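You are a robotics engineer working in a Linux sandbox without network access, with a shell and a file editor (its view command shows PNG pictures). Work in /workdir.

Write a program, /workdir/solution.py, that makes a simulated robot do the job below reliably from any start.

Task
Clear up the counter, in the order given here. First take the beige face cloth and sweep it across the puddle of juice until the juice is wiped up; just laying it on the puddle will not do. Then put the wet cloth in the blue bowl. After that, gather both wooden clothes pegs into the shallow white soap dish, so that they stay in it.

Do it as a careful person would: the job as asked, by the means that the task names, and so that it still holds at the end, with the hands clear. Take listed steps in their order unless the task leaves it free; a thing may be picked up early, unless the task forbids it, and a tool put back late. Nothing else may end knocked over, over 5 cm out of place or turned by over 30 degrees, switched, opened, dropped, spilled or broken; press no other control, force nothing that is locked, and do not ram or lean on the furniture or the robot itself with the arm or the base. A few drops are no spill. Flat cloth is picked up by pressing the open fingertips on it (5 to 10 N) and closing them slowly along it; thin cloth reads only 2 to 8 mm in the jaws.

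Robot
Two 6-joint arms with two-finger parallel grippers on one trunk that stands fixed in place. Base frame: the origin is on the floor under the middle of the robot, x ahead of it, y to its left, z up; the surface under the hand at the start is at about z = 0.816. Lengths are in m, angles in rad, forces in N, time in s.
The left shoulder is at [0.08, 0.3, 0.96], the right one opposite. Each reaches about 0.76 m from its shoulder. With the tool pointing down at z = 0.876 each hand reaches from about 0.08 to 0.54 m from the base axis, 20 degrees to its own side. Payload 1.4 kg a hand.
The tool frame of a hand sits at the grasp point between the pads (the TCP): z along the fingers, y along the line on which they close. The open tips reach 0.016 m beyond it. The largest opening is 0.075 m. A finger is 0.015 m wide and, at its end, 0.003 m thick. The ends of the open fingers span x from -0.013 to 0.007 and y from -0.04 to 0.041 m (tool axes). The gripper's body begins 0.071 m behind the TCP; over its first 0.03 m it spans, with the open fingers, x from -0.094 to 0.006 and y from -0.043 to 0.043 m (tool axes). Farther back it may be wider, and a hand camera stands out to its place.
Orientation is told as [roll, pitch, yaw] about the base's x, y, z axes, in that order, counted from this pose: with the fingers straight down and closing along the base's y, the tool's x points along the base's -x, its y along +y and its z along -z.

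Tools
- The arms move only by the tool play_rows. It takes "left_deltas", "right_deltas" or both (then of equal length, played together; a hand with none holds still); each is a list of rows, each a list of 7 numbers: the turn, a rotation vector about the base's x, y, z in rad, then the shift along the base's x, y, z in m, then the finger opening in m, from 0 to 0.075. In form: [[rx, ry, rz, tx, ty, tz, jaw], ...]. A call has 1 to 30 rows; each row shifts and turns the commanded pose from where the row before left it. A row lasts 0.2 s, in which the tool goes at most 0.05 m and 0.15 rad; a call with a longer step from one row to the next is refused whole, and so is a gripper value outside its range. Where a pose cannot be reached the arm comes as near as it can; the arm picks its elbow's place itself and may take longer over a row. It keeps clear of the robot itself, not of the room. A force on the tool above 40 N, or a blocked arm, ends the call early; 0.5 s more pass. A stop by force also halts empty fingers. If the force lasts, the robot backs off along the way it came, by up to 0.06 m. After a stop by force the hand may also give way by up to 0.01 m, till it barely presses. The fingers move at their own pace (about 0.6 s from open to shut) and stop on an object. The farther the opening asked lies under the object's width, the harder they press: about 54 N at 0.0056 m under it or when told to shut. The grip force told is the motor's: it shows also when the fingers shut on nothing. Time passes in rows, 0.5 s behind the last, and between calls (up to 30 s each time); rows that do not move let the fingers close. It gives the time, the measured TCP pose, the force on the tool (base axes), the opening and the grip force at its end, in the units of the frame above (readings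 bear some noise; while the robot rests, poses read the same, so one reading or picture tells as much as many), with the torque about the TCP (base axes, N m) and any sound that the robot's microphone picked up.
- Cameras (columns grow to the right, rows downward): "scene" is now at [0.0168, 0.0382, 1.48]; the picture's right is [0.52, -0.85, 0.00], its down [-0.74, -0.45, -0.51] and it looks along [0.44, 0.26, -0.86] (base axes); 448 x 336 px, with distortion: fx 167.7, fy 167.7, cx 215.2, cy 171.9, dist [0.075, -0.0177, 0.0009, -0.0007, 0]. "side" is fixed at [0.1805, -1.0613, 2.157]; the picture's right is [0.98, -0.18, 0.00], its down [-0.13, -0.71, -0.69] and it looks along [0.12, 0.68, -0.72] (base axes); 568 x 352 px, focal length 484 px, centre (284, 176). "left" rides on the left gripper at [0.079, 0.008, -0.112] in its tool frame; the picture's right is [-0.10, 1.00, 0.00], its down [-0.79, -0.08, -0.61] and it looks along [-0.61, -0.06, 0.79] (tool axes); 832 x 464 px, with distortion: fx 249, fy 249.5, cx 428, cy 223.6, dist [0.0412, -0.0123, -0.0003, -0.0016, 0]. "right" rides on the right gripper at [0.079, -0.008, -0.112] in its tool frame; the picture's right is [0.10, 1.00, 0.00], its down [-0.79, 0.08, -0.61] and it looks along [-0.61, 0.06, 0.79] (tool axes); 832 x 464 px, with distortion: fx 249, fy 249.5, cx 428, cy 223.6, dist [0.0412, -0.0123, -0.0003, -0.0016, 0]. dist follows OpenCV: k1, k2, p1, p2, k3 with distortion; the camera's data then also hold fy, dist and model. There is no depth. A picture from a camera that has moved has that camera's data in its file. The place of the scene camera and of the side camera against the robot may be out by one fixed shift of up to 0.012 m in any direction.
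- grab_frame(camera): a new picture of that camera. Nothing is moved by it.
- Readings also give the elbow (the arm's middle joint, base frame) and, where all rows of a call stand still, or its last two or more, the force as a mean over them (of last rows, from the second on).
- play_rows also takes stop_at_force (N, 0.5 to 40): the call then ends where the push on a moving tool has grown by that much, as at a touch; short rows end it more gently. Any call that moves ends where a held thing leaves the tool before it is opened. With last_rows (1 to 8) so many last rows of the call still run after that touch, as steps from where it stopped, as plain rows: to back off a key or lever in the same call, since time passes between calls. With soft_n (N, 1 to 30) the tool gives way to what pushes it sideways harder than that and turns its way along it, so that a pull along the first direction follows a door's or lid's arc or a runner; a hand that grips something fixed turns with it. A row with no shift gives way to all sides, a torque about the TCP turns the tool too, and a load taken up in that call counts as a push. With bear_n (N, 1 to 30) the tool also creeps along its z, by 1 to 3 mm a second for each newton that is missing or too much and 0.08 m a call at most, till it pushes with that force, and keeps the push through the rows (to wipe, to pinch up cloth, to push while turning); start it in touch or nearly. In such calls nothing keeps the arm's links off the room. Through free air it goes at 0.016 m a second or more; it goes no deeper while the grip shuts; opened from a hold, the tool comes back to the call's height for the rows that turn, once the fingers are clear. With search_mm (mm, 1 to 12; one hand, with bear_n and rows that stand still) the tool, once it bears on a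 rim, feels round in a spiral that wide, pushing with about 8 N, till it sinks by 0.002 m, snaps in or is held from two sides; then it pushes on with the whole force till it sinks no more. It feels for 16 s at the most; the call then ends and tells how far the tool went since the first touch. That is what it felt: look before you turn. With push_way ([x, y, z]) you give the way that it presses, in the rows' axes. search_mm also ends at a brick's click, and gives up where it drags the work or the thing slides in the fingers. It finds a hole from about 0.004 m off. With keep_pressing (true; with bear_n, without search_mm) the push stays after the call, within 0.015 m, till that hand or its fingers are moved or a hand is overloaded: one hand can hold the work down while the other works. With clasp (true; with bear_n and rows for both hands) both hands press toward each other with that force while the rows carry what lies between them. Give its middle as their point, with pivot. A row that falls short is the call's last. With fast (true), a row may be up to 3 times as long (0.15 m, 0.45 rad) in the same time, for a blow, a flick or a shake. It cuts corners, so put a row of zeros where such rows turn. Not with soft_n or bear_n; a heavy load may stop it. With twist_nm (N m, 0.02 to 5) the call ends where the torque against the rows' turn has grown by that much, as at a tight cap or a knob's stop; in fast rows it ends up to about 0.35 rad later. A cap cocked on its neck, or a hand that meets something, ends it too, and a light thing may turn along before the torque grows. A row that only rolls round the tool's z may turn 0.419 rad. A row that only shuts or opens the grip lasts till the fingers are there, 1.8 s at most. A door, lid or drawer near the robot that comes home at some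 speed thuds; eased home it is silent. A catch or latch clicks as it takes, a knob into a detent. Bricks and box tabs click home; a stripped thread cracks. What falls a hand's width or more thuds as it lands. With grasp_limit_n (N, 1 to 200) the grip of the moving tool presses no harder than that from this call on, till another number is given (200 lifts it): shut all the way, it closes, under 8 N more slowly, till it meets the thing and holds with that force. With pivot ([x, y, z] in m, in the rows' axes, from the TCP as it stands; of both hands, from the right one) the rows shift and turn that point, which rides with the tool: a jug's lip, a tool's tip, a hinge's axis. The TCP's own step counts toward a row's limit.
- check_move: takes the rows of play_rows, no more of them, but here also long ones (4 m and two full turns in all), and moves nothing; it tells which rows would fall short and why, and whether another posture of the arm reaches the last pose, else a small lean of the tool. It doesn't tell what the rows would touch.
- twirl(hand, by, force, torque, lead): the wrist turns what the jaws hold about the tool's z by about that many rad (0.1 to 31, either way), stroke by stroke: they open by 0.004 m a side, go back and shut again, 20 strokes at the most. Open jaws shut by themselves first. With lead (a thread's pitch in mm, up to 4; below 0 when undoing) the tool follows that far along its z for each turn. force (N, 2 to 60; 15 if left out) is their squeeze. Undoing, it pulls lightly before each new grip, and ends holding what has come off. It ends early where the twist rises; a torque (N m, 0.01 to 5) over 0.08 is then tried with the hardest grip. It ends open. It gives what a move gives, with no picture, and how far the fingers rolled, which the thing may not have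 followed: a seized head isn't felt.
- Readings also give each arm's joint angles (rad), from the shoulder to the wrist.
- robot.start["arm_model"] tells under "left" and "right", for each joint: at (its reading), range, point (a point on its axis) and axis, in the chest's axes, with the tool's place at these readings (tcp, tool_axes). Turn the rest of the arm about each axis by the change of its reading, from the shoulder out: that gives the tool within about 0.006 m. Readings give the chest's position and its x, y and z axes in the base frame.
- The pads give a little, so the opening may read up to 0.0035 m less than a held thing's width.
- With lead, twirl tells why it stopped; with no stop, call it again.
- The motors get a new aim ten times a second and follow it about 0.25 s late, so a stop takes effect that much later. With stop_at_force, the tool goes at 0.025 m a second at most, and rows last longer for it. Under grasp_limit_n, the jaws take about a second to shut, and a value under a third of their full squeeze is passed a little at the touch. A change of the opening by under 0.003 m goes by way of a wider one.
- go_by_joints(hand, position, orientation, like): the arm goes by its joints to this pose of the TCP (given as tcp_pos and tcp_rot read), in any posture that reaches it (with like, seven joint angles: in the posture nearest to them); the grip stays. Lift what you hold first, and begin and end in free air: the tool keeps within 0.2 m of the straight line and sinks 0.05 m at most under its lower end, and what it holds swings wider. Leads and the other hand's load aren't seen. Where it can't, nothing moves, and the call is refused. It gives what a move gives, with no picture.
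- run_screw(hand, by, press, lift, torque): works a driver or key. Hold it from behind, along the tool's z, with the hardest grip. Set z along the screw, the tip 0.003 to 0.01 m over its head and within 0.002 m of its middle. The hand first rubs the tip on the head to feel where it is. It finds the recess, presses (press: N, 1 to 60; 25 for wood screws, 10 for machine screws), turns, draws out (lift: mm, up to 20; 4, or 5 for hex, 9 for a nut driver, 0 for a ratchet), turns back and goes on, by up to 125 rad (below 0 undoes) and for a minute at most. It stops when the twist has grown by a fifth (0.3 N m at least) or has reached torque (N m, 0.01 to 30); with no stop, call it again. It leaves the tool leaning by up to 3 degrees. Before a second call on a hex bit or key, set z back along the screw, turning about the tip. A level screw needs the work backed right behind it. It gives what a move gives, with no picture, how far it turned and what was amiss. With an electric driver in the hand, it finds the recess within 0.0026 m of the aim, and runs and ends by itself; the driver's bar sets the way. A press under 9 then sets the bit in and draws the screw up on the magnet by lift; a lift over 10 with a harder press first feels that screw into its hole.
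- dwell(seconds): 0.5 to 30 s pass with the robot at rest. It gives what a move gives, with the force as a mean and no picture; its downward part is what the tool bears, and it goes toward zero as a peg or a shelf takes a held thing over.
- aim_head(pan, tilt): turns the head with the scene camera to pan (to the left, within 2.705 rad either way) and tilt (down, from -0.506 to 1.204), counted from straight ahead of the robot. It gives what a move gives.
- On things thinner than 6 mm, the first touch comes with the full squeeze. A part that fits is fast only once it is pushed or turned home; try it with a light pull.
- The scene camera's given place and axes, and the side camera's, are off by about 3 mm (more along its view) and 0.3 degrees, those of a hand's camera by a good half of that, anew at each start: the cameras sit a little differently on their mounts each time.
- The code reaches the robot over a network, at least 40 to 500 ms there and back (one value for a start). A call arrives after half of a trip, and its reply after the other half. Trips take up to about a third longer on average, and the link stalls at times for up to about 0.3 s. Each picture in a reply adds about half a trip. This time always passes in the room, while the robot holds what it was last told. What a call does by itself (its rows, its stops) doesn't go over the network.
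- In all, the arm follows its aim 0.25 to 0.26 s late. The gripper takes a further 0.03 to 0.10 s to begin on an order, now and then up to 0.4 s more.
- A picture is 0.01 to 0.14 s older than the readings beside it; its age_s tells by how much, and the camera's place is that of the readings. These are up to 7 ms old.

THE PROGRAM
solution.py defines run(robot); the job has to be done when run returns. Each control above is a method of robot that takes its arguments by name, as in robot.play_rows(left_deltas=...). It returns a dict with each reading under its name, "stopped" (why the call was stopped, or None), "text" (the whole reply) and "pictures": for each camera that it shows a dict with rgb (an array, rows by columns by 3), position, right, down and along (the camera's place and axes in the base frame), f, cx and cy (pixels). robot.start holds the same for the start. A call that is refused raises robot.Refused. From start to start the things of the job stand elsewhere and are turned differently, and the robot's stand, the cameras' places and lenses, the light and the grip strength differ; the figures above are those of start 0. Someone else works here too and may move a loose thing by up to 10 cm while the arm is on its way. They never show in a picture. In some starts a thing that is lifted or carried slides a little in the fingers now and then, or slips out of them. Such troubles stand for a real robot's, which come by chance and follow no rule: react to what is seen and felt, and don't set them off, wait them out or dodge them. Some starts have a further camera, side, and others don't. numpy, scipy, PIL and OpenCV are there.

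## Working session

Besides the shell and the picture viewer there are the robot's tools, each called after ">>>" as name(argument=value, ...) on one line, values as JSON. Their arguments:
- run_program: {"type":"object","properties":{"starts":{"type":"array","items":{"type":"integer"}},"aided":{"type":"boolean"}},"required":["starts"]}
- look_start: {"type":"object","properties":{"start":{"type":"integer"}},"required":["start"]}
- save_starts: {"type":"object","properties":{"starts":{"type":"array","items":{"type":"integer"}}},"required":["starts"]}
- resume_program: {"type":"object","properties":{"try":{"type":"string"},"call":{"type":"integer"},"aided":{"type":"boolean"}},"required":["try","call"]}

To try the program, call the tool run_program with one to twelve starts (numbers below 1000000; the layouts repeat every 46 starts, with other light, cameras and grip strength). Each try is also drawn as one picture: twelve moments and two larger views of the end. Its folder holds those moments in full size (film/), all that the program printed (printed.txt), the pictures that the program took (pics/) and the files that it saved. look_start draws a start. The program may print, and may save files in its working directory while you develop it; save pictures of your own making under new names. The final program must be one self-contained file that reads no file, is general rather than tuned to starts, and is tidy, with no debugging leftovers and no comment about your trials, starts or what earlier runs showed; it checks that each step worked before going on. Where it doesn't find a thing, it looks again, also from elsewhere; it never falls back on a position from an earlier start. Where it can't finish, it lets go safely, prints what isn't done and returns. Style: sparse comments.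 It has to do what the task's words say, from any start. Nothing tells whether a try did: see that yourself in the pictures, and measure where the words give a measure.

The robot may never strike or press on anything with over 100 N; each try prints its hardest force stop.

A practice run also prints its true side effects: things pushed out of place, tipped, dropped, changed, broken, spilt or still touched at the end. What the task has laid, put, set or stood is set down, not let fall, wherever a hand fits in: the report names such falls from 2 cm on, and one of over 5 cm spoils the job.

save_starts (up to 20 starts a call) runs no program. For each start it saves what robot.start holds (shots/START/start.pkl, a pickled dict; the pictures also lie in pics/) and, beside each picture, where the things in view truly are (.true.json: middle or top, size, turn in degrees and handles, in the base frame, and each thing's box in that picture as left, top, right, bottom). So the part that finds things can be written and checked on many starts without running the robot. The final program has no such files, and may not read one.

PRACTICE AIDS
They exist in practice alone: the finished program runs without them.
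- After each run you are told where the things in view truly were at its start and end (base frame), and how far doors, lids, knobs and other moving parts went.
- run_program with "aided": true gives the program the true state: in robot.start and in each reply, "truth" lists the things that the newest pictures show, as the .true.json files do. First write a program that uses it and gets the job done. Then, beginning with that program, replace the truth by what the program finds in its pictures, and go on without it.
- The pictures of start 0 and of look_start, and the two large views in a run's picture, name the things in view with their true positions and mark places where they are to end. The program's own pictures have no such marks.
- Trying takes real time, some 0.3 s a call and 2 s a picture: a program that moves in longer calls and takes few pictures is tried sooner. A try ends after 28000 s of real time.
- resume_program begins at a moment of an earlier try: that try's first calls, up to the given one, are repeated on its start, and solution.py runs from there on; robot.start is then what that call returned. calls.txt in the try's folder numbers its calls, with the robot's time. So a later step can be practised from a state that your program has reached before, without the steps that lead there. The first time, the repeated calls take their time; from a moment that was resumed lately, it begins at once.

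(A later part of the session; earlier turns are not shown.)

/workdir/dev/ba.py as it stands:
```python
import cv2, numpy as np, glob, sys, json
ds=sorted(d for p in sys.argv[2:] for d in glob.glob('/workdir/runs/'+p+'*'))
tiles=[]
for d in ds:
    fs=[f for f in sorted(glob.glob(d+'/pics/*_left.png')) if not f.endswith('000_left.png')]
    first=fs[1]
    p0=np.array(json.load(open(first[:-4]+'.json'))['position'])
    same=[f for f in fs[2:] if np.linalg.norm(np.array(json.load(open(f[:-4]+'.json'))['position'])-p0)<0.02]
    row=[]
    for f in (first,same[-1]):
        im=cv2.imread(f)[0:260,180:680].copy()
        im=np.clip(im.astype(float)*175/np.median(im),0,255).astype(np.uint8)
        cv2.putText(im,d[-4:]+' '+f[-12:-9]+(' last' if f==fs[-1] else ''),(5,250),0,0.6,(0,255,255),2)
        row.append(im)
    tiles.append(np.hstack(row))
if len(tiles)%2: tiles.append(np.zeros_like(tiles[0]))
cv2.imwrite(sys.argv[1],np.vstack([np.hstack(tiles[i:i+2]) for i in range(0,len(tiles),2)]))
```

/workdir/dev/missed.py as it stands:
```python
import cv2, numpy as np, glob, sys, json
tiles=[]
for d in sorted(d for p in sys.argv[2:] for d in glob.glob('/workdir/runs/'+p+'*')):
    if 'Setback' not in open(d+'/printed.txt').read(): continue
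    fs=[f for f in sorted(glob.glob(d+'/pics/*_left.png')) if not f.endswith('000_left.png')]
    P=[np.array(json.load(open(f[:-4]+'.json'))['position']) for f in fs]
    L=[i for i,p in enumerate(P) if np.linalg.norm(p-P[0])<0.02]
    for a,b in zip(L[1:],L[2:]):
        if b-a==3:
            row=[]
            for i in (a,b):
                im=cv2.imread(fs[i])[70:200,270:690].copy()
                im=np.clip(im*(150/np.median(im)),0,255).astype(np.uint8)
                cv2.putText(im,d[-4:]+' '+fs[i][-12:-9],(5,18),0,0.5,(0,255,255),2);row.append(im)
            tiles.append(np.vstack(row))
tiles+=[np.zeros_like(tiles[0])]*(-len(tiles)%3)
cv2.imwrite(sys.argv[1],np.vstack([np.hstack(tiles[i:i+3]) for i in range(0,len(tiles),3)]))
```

>>> run_program(starts=[1143,1144,1145,1146,1147,1148,1149,1150,1151,1152,1153,1154])

```text
start 1143: the program ran to its end; ended at 248 s after 98 calls; force stops 0; side effects: none; picture: runs/048_start1143/film.png
truly, at the start (base frame, m): face cloth middle [0.765, 0.278, 0.82]; small plastic bowl middle [0.553, -0.044, 0.852], turned 88.0 degrees; clothes peg middle [0.431, 0.184, 0.821], turned -173.0 degrees; soap dish middle [0.493, 0.36, 0.828], turned -38.0 degrees; clothes peg middle [0.399, 0.049, 0.821], turned 88.0 degrees; top towel drawer middle [0.593, 0.194, 0.657], slid to 0.0 (shut 0.0, open 0.4); nail brush middle [0.73, 0.08, 0.833], turned -5.0 degrees; sponge middle [0.73, -0.03, 0.832]; left cupboard door middle [0.409, -0.291, 0.443], turned to 0.0 degrees (shut 0.0, open 95.0)
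truly, at the end (base frame, m): face cloth middle [0.545, -0.055, 0.85]; small plastic bowl middle [0.553, -0.044, 0.852], turned 88.0 degrees; clothes peg middle [0.488, 0.354, 0.83], turned 152.0 degrees; soap dish middle [0.493, 0.36, 0.828], turned -38.0 degrees; clothes peg middle [0.506, 0.381, 0.83], turned 151.0 degrees; sponge middle [0.73, -0.03, 0.832]; nail brush middle [0.73, 0.08, 0.833], turned -5.0 degrees; left cupboard door middle [0.409, -0.291, 0.443], turned to 0.0 degrees (shut 0.0, open 95.0)
truly, parts that move: top towel drawer slides from 0 (shut) to 400 (open) mm: 0 at the start, 0 to 0 on the way, 0 at the end; left cupboard door turns from 0 (shut) to 95 (open) degrees: 0 at the start, 0 to 0 on the way, 0 at the end; shower gel bottle flip lid turns from 0 (shut) to 150 (open) degrees: -0 at the start, -0 to -0 on the way, -0 at the end; conditioner bottle flip lid turns from 0 (shut) to 150 (open) degrees: -0 at the start, -0 to -0 on the way, -0 at the end; cream cleaner flip lid turns from 0 (shut) to 150 (open) degrees: -0 at the start, -0 to -0 on the way, -0 at the end; second towel drawer slides from 0 (shut) to 400 (open) mm: 0 at the start, 0 to 0 on the way, 0 at the end; spray bottle trigger turns from 0 (shut) to 20 (open) degrees: -0 at the start, -0 to -0 on the way, -0 at the end
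Setback: the fingers did not shut on the peg alone

start 1144: the program ran to its end; ended at 230 s after 80 calls; force stops 0; side effects: none; picture: runs/048_start1144/film.png
truly, at the start (base frame, m): face cloth middle [0.765, 0.328, 0.82]; small plastic bowl middle [0.487, -0.019, 0.852], turned 66.0 degrees; clothes peg middle [0.449, 0.262, 0.821], turned 156.0 degrees; soap dish middle [0.503, 0.45, 0.828], turned 40.0 degrees; clothes peg middle [0.439, 0.197, 0.821], turned -3.0 degrees; top towel drawer middle [0.593, 0.244, 0.657], slid to 0.0 (shut 0.0, open 0.4); nail brush middle [0.73, 0.13, 0.833], turned -5.0 degrees; sponge middle [0.73, 0.02, 0.832]; left cupboard door middle [0.409, -0.241, 0.443], turned to 0.0 degrees (shut 0.0, open 95.0)
truly, at the end (base frame, m): face cloth middle [0.478, -0.025, 0.848]; small plastic bowl middle [0.487, -0.019, 0.852], turned 66.0 degrees; clothes peg middle [0.509, 0.441, 0.83], turned -156.0 degrees; soap dish middle [0.502, 0.45, 0.828], turned 40.0 degrees; clothes peg middle [0.491, 0.463, 0.83], turned 25.0 degrees; nail brush middle [0.73, 0.13, 0.833], turned -5.0 degrees; left cupboard door middle [0.409, -0.241, 0.443], turned to 0.0 degrees (shut 0.0, open 95.0)
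truly, parts that move: top towel drawer slides from 0 (shut) to 400 (open) mm: 0 at the start, 0 to 0 on the way, 0 at the end; left cupboard door turns from 0 (shut) to 95 (open) degrees: 0 at the start, 0 to 0 on the way, 0 at the end; shower gel bottle flip lid turns from 0 (shut) to 150 (open) degrees: -0 at the start, -0 to -0 on the way, -0 at the end; conditioner bottle flip lid turns from 0 (shut) to 150 (open) degrees: -0 at the start, -0 to -0 on the way, -0 at the end; second towel drawer slides from 0 (shut) to 400 (open) mm: 0 at the start, 0 to 0 on the way, 0 at the end; cream cleaner flip lid turns from 0 (shut) to 150 (open) degrees: -0 at the start, -0 to -0 on the way, -0 at the end

start 1145: the program ran to its end; ended at 209 s after 80 calls; force stops 0; side effects: none; picture: runs/048_start1145/film.png
truly, at the start (base frame, m): face cloth middle [0.765, 0.328, 0.82]; small plastic bowl middle [0.502, 0.013, 0.852], turned 99.0 degrees; clothes peg middle [0.557, 0.327, 0.821], turned 157.0 degrees; soap dish middle [0.425, 0.37, 0.828], turned 84.0 degrees; clothes peg middle [0.421, 0.201, 0.821], turned -161.0 degrees; top towel drawer middle [0.593, 0.244, 0.657], slid to 0.0 (shut 0.0, open 0.4); nail brush middle [0.73, 0.13, 0.833], turned -5.0 degrees; sponge middle [0.73, 0.02, 0.832]; left cupboard door middle [0.409, -0.241, 0.443], turned to 0.0 degrees (shut 0.0, open 95.0)
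truly, at the end (base frame, m): face cloth middle [0.508, 0.019, 0.849]; small plastic bowl middle [0.502, 0.013, 0.852], turned 99.0 degrees; clothes peg middle [0.415, 0.376, 0.83], turned -109.0 degrees; soap dish middle [0.425, 0.37, 0.828], turned 84.0 degrees; clothes peg middle [0.443, 0.369, 0.83], turned -110.0 degrees; nail brush middle [0.73, 0.13, 0.833], turned -5.0 degrees; left cupboard door middle [0.409, -0.241, 0.443], turned to 0.0 degrees (shut 0.0, open 95.0)
truly, parts that move: top towel drawer slides from 0 (shut) to 400 (open) mm: 0 at the start, 0 to 0 on the way, 0 at the end; left cupboard door turns from 0 (shut) to 95 (open) degrees: 0 at the start, 0 to 0 on the way, 0 at the end; shower gel bottle flip lid turns from 0 (shut) to 150 (open) degrees: -0 at the start, -0 to -0 on the way, -0 at the end; conditioner bottle flip lid turns from 0 (shut) to 150 (open) degrees: -0 at the start, -0 to -0 on the way, -0 at the end; cream cleaner flip lid turns from 0 (shut) to 150 (open) degrees: -0 at the start, -0 to -0 on the way, -0 at the end; second towel drawer slides from 0 (shut) to 400 (open) mm: 0 at the start, 0 to 0 on the way, 0 at the end; spray bottle trigger turns from 0 (shut) to 20 (open) degrees: -0 at the start, -0 to -0 on the way, -0 at the end

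start 1146: the program ran to its end; ended at 216 s after 76 calls; force stops 0; side effects: none; picture: runs/048_start1146/film.png
truly, at the start (base frame, m): face cloth middle [0.765, 0.278, 0.82]; small plastic bowl middle [0.499, -0.098, 0.852], turned -133.0 degrees; clothes peg middle [0.453, 0.222, 0.821], turned -77.0 degrees; soap dish middle [0.473, 0.38, 0.828], turned -24.0 degrees; clothes peg middle [0.46, 0.06, 0.821], turned 31.0 degrees; top towel drawer middle [0.593, 0.194, 0.657], slid to 0.0 (shut 0.0, open 0.4); nail brush middle [0.73, 0.08, 0.833], turned -5.0 degrees; sponge middle [0.73, -0.03, 0.832]; left cupboard door middle [0.409, -0.291, 0.443], turned to 0.0 degrees (shut 0.0, open 95.0)
truly, at the end (base frame, m): face cloth middle [0.504, -0.101, 0.85]; small plastic bowl middle [0.499, -0.098, 0.852], turned -133.0 degrees; clothes peg middle [0.478, 0.399, 0.83], turned 168.0 degrees; soap dish middle [0.472, 0.38, 0.828], turned -23.0 degrees; clothes peg middle [0.466, 0.367, 0.83], turned -7.0 degrees; sponge middle [0.73, -0.03, 0.832]; nail brush middle [0.73, 0.08, 0.833], turned -5.0 degrees; left cupboard door middle [0.409, -0.291, 0.443], turned to 0.0 degrees (shut 0.0, open 95.0)
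truly, parts that move: top towel drawer slides from 0 (shut) to 400 (open) mm: 0 at the start, 0 to 0 on the way, 0 at the end; left cupboard door turns from 0 (shut) to 95 (open) degrees: 0 at the start, 0 to 0 on the way, 0 at the end; shower gel bottle flip lid turns from 0 (shut) to 150 (open) degrees: -0 at the start, -0 to -0 on the way, -0 at the end; conditioner bottle flip lid turns from 0 (shut) to 150 (open) degrees: -0 at the start, -0 to -0 on the way, -0 at the end; cream cleaner flip lid turns from 0 (shut) to 150 (open) degrees: -0 at the start, -0 to -0 on the way, -0 at the end; second towel drawer slides from 0 (shut) to 400 (open) mm: 0 at the start, 0 to 0 on the way, 0 at the end; spray bottle trigger turns from 0 (shut) to 20 (open) degrees: -0 at the start, -0 to -0 on the way, -0 at the end

start 1147: the program ran to its end; ended at 212 s after 81 calls; force stops 0; side effects: none; picture: runs/048_start1147/film.png
truly, at the start (base frame, m): face cloth middle [0.715, 0.328, 0.82]; small plastic bowl middle [0.484, 0.074, 0.852], turned -93.0 degrees; clothes peg middle [0.383, 0.29, 0.821], turned -98.0 degrees; soap dish middle [0.455, 0.456, 0.828], turned -92.0 degrees; clothes peg middle [0.383, 0.22, 0.821], turned -3.0 degrees; top towel drawer middle [0.543, 0.244, 0.657], slid to 0.0 (shut 0.0, open 0.4); nail brush middle [0.68, 0.13, 0.833], turned -5.0 degrees; sponge middle [0.68, 0.02, 0.832]; left cupboard door middle [0.359, -0.241, 0.443], turned to 0.0 degrees (shut 0.0, open 95.0)
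truly, at the end (base frame, m): face cloth middle [0.485, 0.068, 0.847]; small plastic bowl middle [0.484, 0.074, 0.852], turned -92.0 degrees; clothes peg middle [0.46, 0.452, 0.83], turned -100.0 degrees; soap dish middle [0.451, 0.456, 0.828], turned -92.0 degrees; clothes peg middle [0.428, 0.459, 0.83], turned 83.0 degrees; nail brush middle [0.68, 0.13, 0.833], turned -5.0 degrees; sponge middle [0.68, 0.02, 0.832]; left cupboard door middle [0.359, -0.241, 0.443], turned to 0.0 degrees (shut 0.0, open 95.0)
truly, parts that move: top towel drawer slides from 0 (shut) to 400 (open) mm: 0 at the start, 0 to 0 on the way, 0 at the end; left cupboard door turns from 0 (shut) to 95 (open) degrees: 0 at the start, 0 to 0 on the way, 0 at the end; shower gel bottle flip lid turns from 0 (shut) to 150 (open) degrees: -0 at the start, -0 to -0 on the way, -0 at the end; conditioner bottle flip lid turns from 0 (shut) to 150 (open) degrees: -0 at the start, -0 to -0 on the way, -0 at the end; second towel drawer slides from 0 (shut) to 400 (open) mm: 0 at the start, 0 to 0 on the way, 0 at the end; cream cleaner flip lid turns from 0 (shut) to 150 (open) degrees: -0 at the start, -0 to -0 on the way, -0 at the end

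start 1148: the program ran to its end; ended at 218 s after 88 calls; force stops 0; side effects: none; picture: runs/048_start1148/film.png
truly, at the start (base frame, m): face cloth middle [0.765, 0.328, 0.82]; small plastic bowl middle [0.456, 0.024, 0.852], turned -176.0 degrees; clothes peg middle [0.462, 0.307, 0.821], turned 96.0 degrees; soap dish middle [0.511, 0.445, 0.828], turned 150.0 degrees; clothes peg middle [0.442, 0.156, 0.821], turned -49.0 degrees; top towel drawer middle [0.593, 0.244, 0.657], slid to 0.0 (shut 0.0, open 0.4); nail brush middle [0.73, 0.13, 0.833], turned -5.0 degrees; sponge middle [0.73, 0.02, 0.832]; left cupboard door middle [0.409, -0.241, 0.443], turned to 0.0 degrees (shut 0.0, open 95.0)
truly, at the end (base frame, m): face cloth middle [0.445, 0.019, 0.849]; small plastic bowl middle [0.456, 0.024, 0.852], turned -176.0 degrees; clothes peg middle [0.509, 0.439, 0.83], turned -12.0 degrees; soap dish middle [0.512, 0.445, 0.828], turned 151.0 degrees; clothes peg middle [0.512, 0.471, 0.83], turned -15.0 degrees; nail brush middle [0.73, 0.13, 0.833], turned -5.0 degrees; left cupboard door middle [0.409, -0.241, 0.443], turned to 0.0 degrees (shut 0.0, open 95.0)
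truly, parts that move: top towel drawer slides from 0 (shut) to 400 (open) mm: 0 at the start, 0 to 0 on the way, 0 at the end; left cupboard door turns from 0 (shut) to 95 (open) degrees: 0 at the start, 0 to 0 on the way, 0 at the end; shower gel bottle flip lid turns from 0 (shut) to 150 (open) degrees: -0 at the start, -0 to -0 on the way, -0 at the end; conditioner bottle flip lid turns from 0 (shut) to 150 (open) degrees: -0 at the start, -0 to -0 on the way, -0 at the end; cream cleaner flip lid turns from 0 (shut) to 150 (open) degrees: -0 at the start, -0 to -0 on the way, -0 at the end; second towel drawer slides from 0 (shut) to 400 (open) mm: 0 at the start, 0 to 0 on the way, 0 at the end

start 1149: the program ran to its end; ended at 205 s after 81 calls; force stops 0; side effects: none; picture: runs/048_start1149/film.png
truly, at the start (base frame, m): face cloth middle [0.765, 0.378, 0.82]; small plastic bowl middle [0.523, 0.072, 0.852], turned 146.0 degrees; clothes peg middle [0.438, 0.312, 0.821], turned 164.0 degrees; soap dish middle [0.434, 0.46, 0.828], turned 152.0 degrees; clothes peg middle [0.403, 0.241, 0.821], turned 140.0 degrees; top towel drawer middle [0.593, 0.294, 0.657], slid to 0.0 (shut 0.0, open 0.4); nail brush middle [0.73, 0.18, 0.833], turned -5.0 degrees; sponge middle [0.73, 0.07, 0.832]
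truly, at the end (base frame, m): face cloth middle [0.524, 0.075, 0.85]; small plastic bowl middle [0.523, 0.072, 0.852], turned 146.0 degrees; clothes peg middle [0.431, 0.449, 0.83], turned 167.0 degrees; soap dish middle [0.433, 0.46, 0.828], turned 152.0 degrees; clothes peg middle [0.437, 0.476, 0.83], turned 168.0 degrees; nail brush middle [0.73, 0.18, 0.833], turned -5.0 degrees; sponge middle [0.73, 0.07, 0.832]
truly, parts that move: top towel drawer slides from 0 (shut) to 400 (open) mm: 0 at the start, 0 to 0 on the way, 0 at the end; shower gel bottle flip lid turns from 0 (shut) to 150 (open) degrees: -0 at the start, -0 to -0 on the way, -0 at the end; conditioner bottle flip lid turns from 0 (shut) to 150 (open) degrees: -0 at the start, -0 to -0 on the way, -0 at the end; cream cleaner flip lid turns from 0 (shut) to 150 (open) degrees: -0 at the start, -0 to -0 on the way, -0 at the end; second towel drawer slides from 0 (shut) to 400 (open) mm: 0 at the start, 0 to 0 on the way, 0 at the end

start 1150: the program ran to its end; ended at 263 s after 103 calls; force stops 0; side effects: none; picture: runs/048_start1150/film.png
truly, at the start (base frame, m): face cloth middle [0.715, 0.378, 0.82]; small plastic bowl middle [0.515, 0.008, 0.852], turned 176.0 degrees; clothes peg middle [0.385, 0.293, 0.821], turned -11.0 degrees; soap dish middle [0.381, 0.492, 0.828], turned -101.0 degrees; clothes peg middle [0.361, 0.126, 0.821], turned 22.0 degrees; top towel drawer middle [0.543, 0.294, 0.657], slid to 0.0 (shut 0.0, open 0.4); nail brush middle [0.68, 0.18, 0.833], turned -5.0 degrees; sponge middle [0.68, 0.07, 0.832]
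truly, at the end (base frame, m): face cloth middle [0.52, 0.006, 0.849]; small plastic bowl middle [0.515, 0.008, 0.852], turned 176.0 degrees; clothes peg middle [0.394, 0.488, 0.83], turned 65.0 degrees; soap dish middle [0.38, 0.491, 0.828], turned -102.0 degrees; clothes peg middle [0.357, 0.485, 0.83], turned 85.0 degrees; nail brush middle [0.68, 0.18, 0.833], turned -5.0 degrees; sponge middle [0.68, 0.07, 0.832]
truly, parts that move: top towel drawer slides from 0 (shut) to 400 (open) mm: 0 at the start, 0 to 0 on the way, 0 at the end; shower gel bottle flip lid turns from 0 (shut) to 150 (open) degrees: -0 at the start, -0 to -0 on the way, -0 at the end; conditioner bottle flip lid turns from 0 (shut) to 150 (open) degrees: -0 at the start, -0 to -0 on the way, -0 at the end; second towel drawer slides from 0 (shut) to 400 (open) mm: 0 at the start, 0 to 0 on the way, 0 at the end; cream cleaner flip lid turns from 0 (shut) to 150 (open) degrees: -0 at the start, -0 to -0 on the way, -0 at the end; spray bottle trigger turns from 0 (shut) to 20 (open) degrees: -0 at the start, -0 to -0 on the way, -0 at the end
Setback: the fingers did not shut on the peg alone

start 1151: the program ran to its end; ended at 243 s after 92 calls; force stops 0; side effects: none; picture: runs/048_start1151/film.png
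truly, at the start (base frame, m): face cloth middle [0.715, 0.278, 0.82]; small plastic bowl middle [0.52, 0.0, 0.852], turned -90.0 degrees; clothes peg middle [0.388, 0.258, 0.821], turned -134.0 degrees; soap dish middle [0.496, 0.372, 0.828], turned -92.0 degrees; clothes peg middle [0.388, 0.013, 0.821], turned 23.0 degrees; top towel drawer middle [0.543, 0.194, 0.657], slid to 0.0 (shut 0.0, open 0.4); nail brush middle [0.68, 0.08, 0.833], turned -5.0 degrees; sponge middle [0.68, -0.03, 0.832]; left cupboard door middle [0.359, -0.291, 0.443], turned to 0.0 degrees (shut 0.0, open 95.0)
truly, at the end (base frame, m): face cloth middle [0.519, 0.004, 0.849]; small plastic bowl middle [0.52, 0.0, 0.852], turned -90.0 degrees; clothes peg middle [0.484, 0.376, 0.83], turned -112.0 degrees; soap dish middle [0.495, 0.372, 0.828], turned -92.0 degrees; clothes peg middle [0.507, 0.363, 0.83], turned 69.0 degrees; sponge middle [0.68, -0.03, 0.832]; nail brush middle [0.68, 0.08, 0.833], turned -5.0 degrees; left cupboard door middle [0.359, -0.291, 0.443], turned to 0.0 degrees (shut 0.0, open 95.0); top towel drawer middle [0.543, 0.194, 0.657], slid to 0.0 (shut 0.0, open 0.4)
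truly, parts that move: top towel drawer slides from 0 (shut) to 400 (open) mm: 0 at the start, 0 to 0 on the way, 0 at the end; left cupboard door turns from 0 (shut) to 95 (open) degrees: 0 at the start, 0 to 0 on the way, 0 at the end; shower gel bottle flip lid turns from 0 (shut) to 150 (open) degrees: -0 at the start, -0 to -0 on the way, -0 at the end; conditioner bottle flip lid turns from 0 (shut) to 150 (open) degrees: -0 at the start, -0 to -0 on the way, -0 at the end; cream cleaner flip lid turns from 0 (shut) to 150 (open) degrees: -0 at the start, -0 to -0 on the way, -0 at the end; second towel drawer slides from 0 (shut) to 400 (open) mm: 0 at the start, 0 to 0 on the way, 0 at the end
Setback: the fingers did not shut on the peg alone

start 1152: the program ran to its end; ended at 196 s after 77 calls; force stops 0; side effects: none; picture: runs/048_start1152/film.png
truly, at the start (base frame, m): face cloth middle [0.765, 0.328, 0.82]; small plastic bowl middle [0.504, -0.018, 0.852], turned -83.0 degrees; clothes peg middle [0.449, 0.296, 0.821], turned -44.0 degrees; soap dish middle [0.551, 0.418, 0.828], turned -33.0 degrees; clothes peg middle [0.42, 0.184, 0.821], turned 62.0 degrees; top towel drawer middle [0.593, 0.244, 0.657], slid to 0.0 (shut 0.0, open 0.4); nail brush middle [0.73, 0.13, 0.833], turned -5.0 degrees; sponge middle [0.73, 0.02, 0.832]; left cupboard door middle [0.409, -0.241, 0.443], turned to 0.0 degrees (shut 0.0, open 95.0)
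truly, at the end (base frame, m): face cloth middle [0.503, -0.014, 0.848]; small plastic bowl middle [0.504, -0.018, 0.852], turned -83.0 degrees; clothes peg middle [0.544, 0.408, 0.83], turned -17.0 degrees; soap dish middle [0.551, 0.418, 0.828], turned -33.0 degrees; clothes peg middle [0.551, 0.437, 0.83], turned -17.0 degrees; nail brush middle [0.73, 0.13, 0.833], turned -5.0 degrees; left cupboard door middle [0.409, -0.241, 0.443], turned to 0.0 degrees (shut 0.0, open 95.0)
truly, parts that move: top towel drawer slides from 0 (shut) to 400 (open) mm: 0 at the start, 0 to 0 on the way, 0 at the end; left cupboard door turns from 0 (shut) to 95 (open) degrees: 0 at the start, 0 to 0 on the way, 0 at the end; shower gel bottle flip lid turns from 0 (shut) to 150 (open) degrees: -0 at the start, -0 to -0 on the way, -0 at the end; conditioner bottle flip lid turns from 0 (shut) to 150 (open) degrees: -0 at the start, -0 to -0 on the way, -0 at the end; cream cleaner flip lid turns from 0 (shut) to 150 (open) degrees: -0 at the start, -0 to -0 on the way, -0 at the end; second towel drawer slides from 0 (shut) to 400 (open) mm: 0 at the start, 0 to 0 on the way, 0 at the end

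start 1153: the program ran to its end; ended at 218 s after 85 calls; force stops 0; side effects: none; picture: runs/048_start1153/film.png
truly, at the start (base frame, m): face cloth middle [0.765, 0.278, 0.82]; small plastic bowl middle [0.564, -0.082, 0.852], turned -84.0 degrees; clothes peg middle [0.411, 0.193, 0.821], turned -115.0 degrees; soap dish middle [0.481, 0.396, 0.828], turned 115.0 degrees; clothes peg middle [0.43, -0.006, 0.821], turned 116.0 degrees; top towel drawer middle [0.593, 0.194, 0.657], slid to 0.0 (shut 0.0, open 0.4); nail brush middle [0.73, 0.08, 0.833], turned -5.0 degrees; sponge middle [0.73, -0.03, 0.832]; left cupboard door middle [0.409, -0.291, 0.443], turned to 0.0 degrees (shut 0.0, open 95.0)
truly, at the end (base frame, m): face cloth middle [0.565, -0.061, 0.852]; small plastic bowl middle [0.564, -0.082, 0.852], turned -84.0 degrees; clothes peg middle [0.474, 0.397, 0.83], turned 127.0 degrees; soap dish middle [0.485, 0.398, 0.828], turned 116.0 degrees; clothes peg middle [0.505, 0.411, 0.829], turned -64.0 degrees; sponge middle [0.73, -0.03, 0.832]; nail brush middle [0.73, 0.08, 0.833], turned -5.0 degrees; left cupboard door middle [0.409, -0.291, 0.443], turned to 0.0 degrees (shut 0.0, open 95.0)
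truly, parts that move: top towel drawer slides from 0 (shut) to 400 (open) mm: 0 at the start, 0 to 0 on the way, 0 at the end; left cupboard door turns from 0 (shut) to 95 (open) degrees: 0 at the start, 0 to 0 on the way, 0 at the end; shower gel bottle flip lid turns from 0 (shut) to 150 (open) degrees: -0 at the start, -0 to -0 on the way, -0 at the end; second towel drawer slides from 0 (shut) to 400 (open) mm: 0 at the start, 0 to 0 on the way, 0 at the end; conditioner bottle flip lid turns from 0 (shut) to 150 (open) degrees: -0 at the start, -0 to -0 on the way, -0 at the end; cream cleaner flip lid turns from 0 (shut) to 150 (open) degrees: -0 at the start, -0 to -0 on the way, -0 at the end

start 1154: the program ran to its end; ended at 227 s after 78 calls; force stops 0; side effects: none; picture: runs/048_start1154/film.png
truly, at the start (base frame, m): face cloth middle [0.715, 0.278, 0.82]; small plastic bowl middle [0.519, 0.01, 0.852], turned 179.0 degrees; clothes peg middle [0.42, 0.303, 0.821], turned 99.0 degrees; soap dish middle [0.524, 0.421, 0.828], turned 178.0 degrees; clothes peg middle [0.39, -0.021, 0.821], turned -55.0 degrees; top towel drawer middle [0.543, 0.194, 0.657], slid to 0.0 (shut 0.0, open 0.4); nail brush middle [0.68, 0.08, 0.833], turned -5.0 degrees; sponge middle [0.68, -0.03, 0.832]; left cupboard door middle [0.359, -0.291, 0.443], turned to 0.0 degrees (shut 0.0, open 95.0)
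truly, at the end (base frame, m): face cloth middle [0.514, 0.004, 0.847]; small plastic bowl middle [0.519, 0.01, 0.852], turned 179.0 degrees; clothes peg middle [0.527, 0.414, 0.83], turned -176.0 degrees; soap dish middle [0.521, 0.421, 0.828], turned 179.0 degrees; clothes peg middle [0.514, 0.446, 0.829], turned 8.0 degrees; sponge middle [0.68, -0.03, 0.832]; nail brush middle [0.68, 0.08, 0.833], turned -5.0 degrees; left cupboard door middle [0.359, -0.291, 0.443], turned to 0.0 degrees (shut 0.0, open 95.0); top towel drawer middle [0.543, 0.194, 0.657], slid to 0.0 (shut 0.0, open 0.4)
truly, parts that move: top towel drawer slides from 0 (shut) to 400 (open) mm: 0 at the start, 0 to 0 on the way, 0 at the end; left cupboard door turns from 0 (shut) to 95 (open) degrees: 0 at the start, 0 to 0 on the way, 0 at the end; shower gel bottle flip lid turns from 0 (shut) to 150 (open) degrees: -0 at the start, -0 to -0 on the way, -0 at the end; conditioner bottle flip lid turns from 0 (shut) to 150 (open) degrees: -0 at the start, -0 to -0 on the way, -0 at the end; cream cleaner flip lid turns from 0 (shut) to 150 (open) degrees: -0 at the start, -0 to -0 on the way, -0 at the end; second towel drawer slides from 0 (shut) to 400 (open) mm: 0 at the start, 0 to 0 on the way, 0 at the end; spray bottle trigger turns from 0 (shut) to 20 (open) degrees: -0 at the start, -0 to -0 on the way, -0 at the end
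```

```bash
cd /workdir && python3 dev/ba.py dev/a.png 048_ && python3 dev/missed.py dev/b.png 048_; for d in runs/048_*; do echo "== $d"; cat $d/printed.txt; done
```

```text
== runs/048_start1143
Setback: the fingers did not shut on the peg alone
== runs/048_start1144
== runs/048_start1145
== runs/048_start1146
== runs/048_start1147
== runs/048_start1148
== runs/048_start1149
== runs/048_start1150
Setback: the fingers did not shut on the peg alone
== runs/048_start1151
Setback: the fingers did not shut on the peg alone
== runs/048_start1152
== runs/048_start1153
== runs/048_start1154
```

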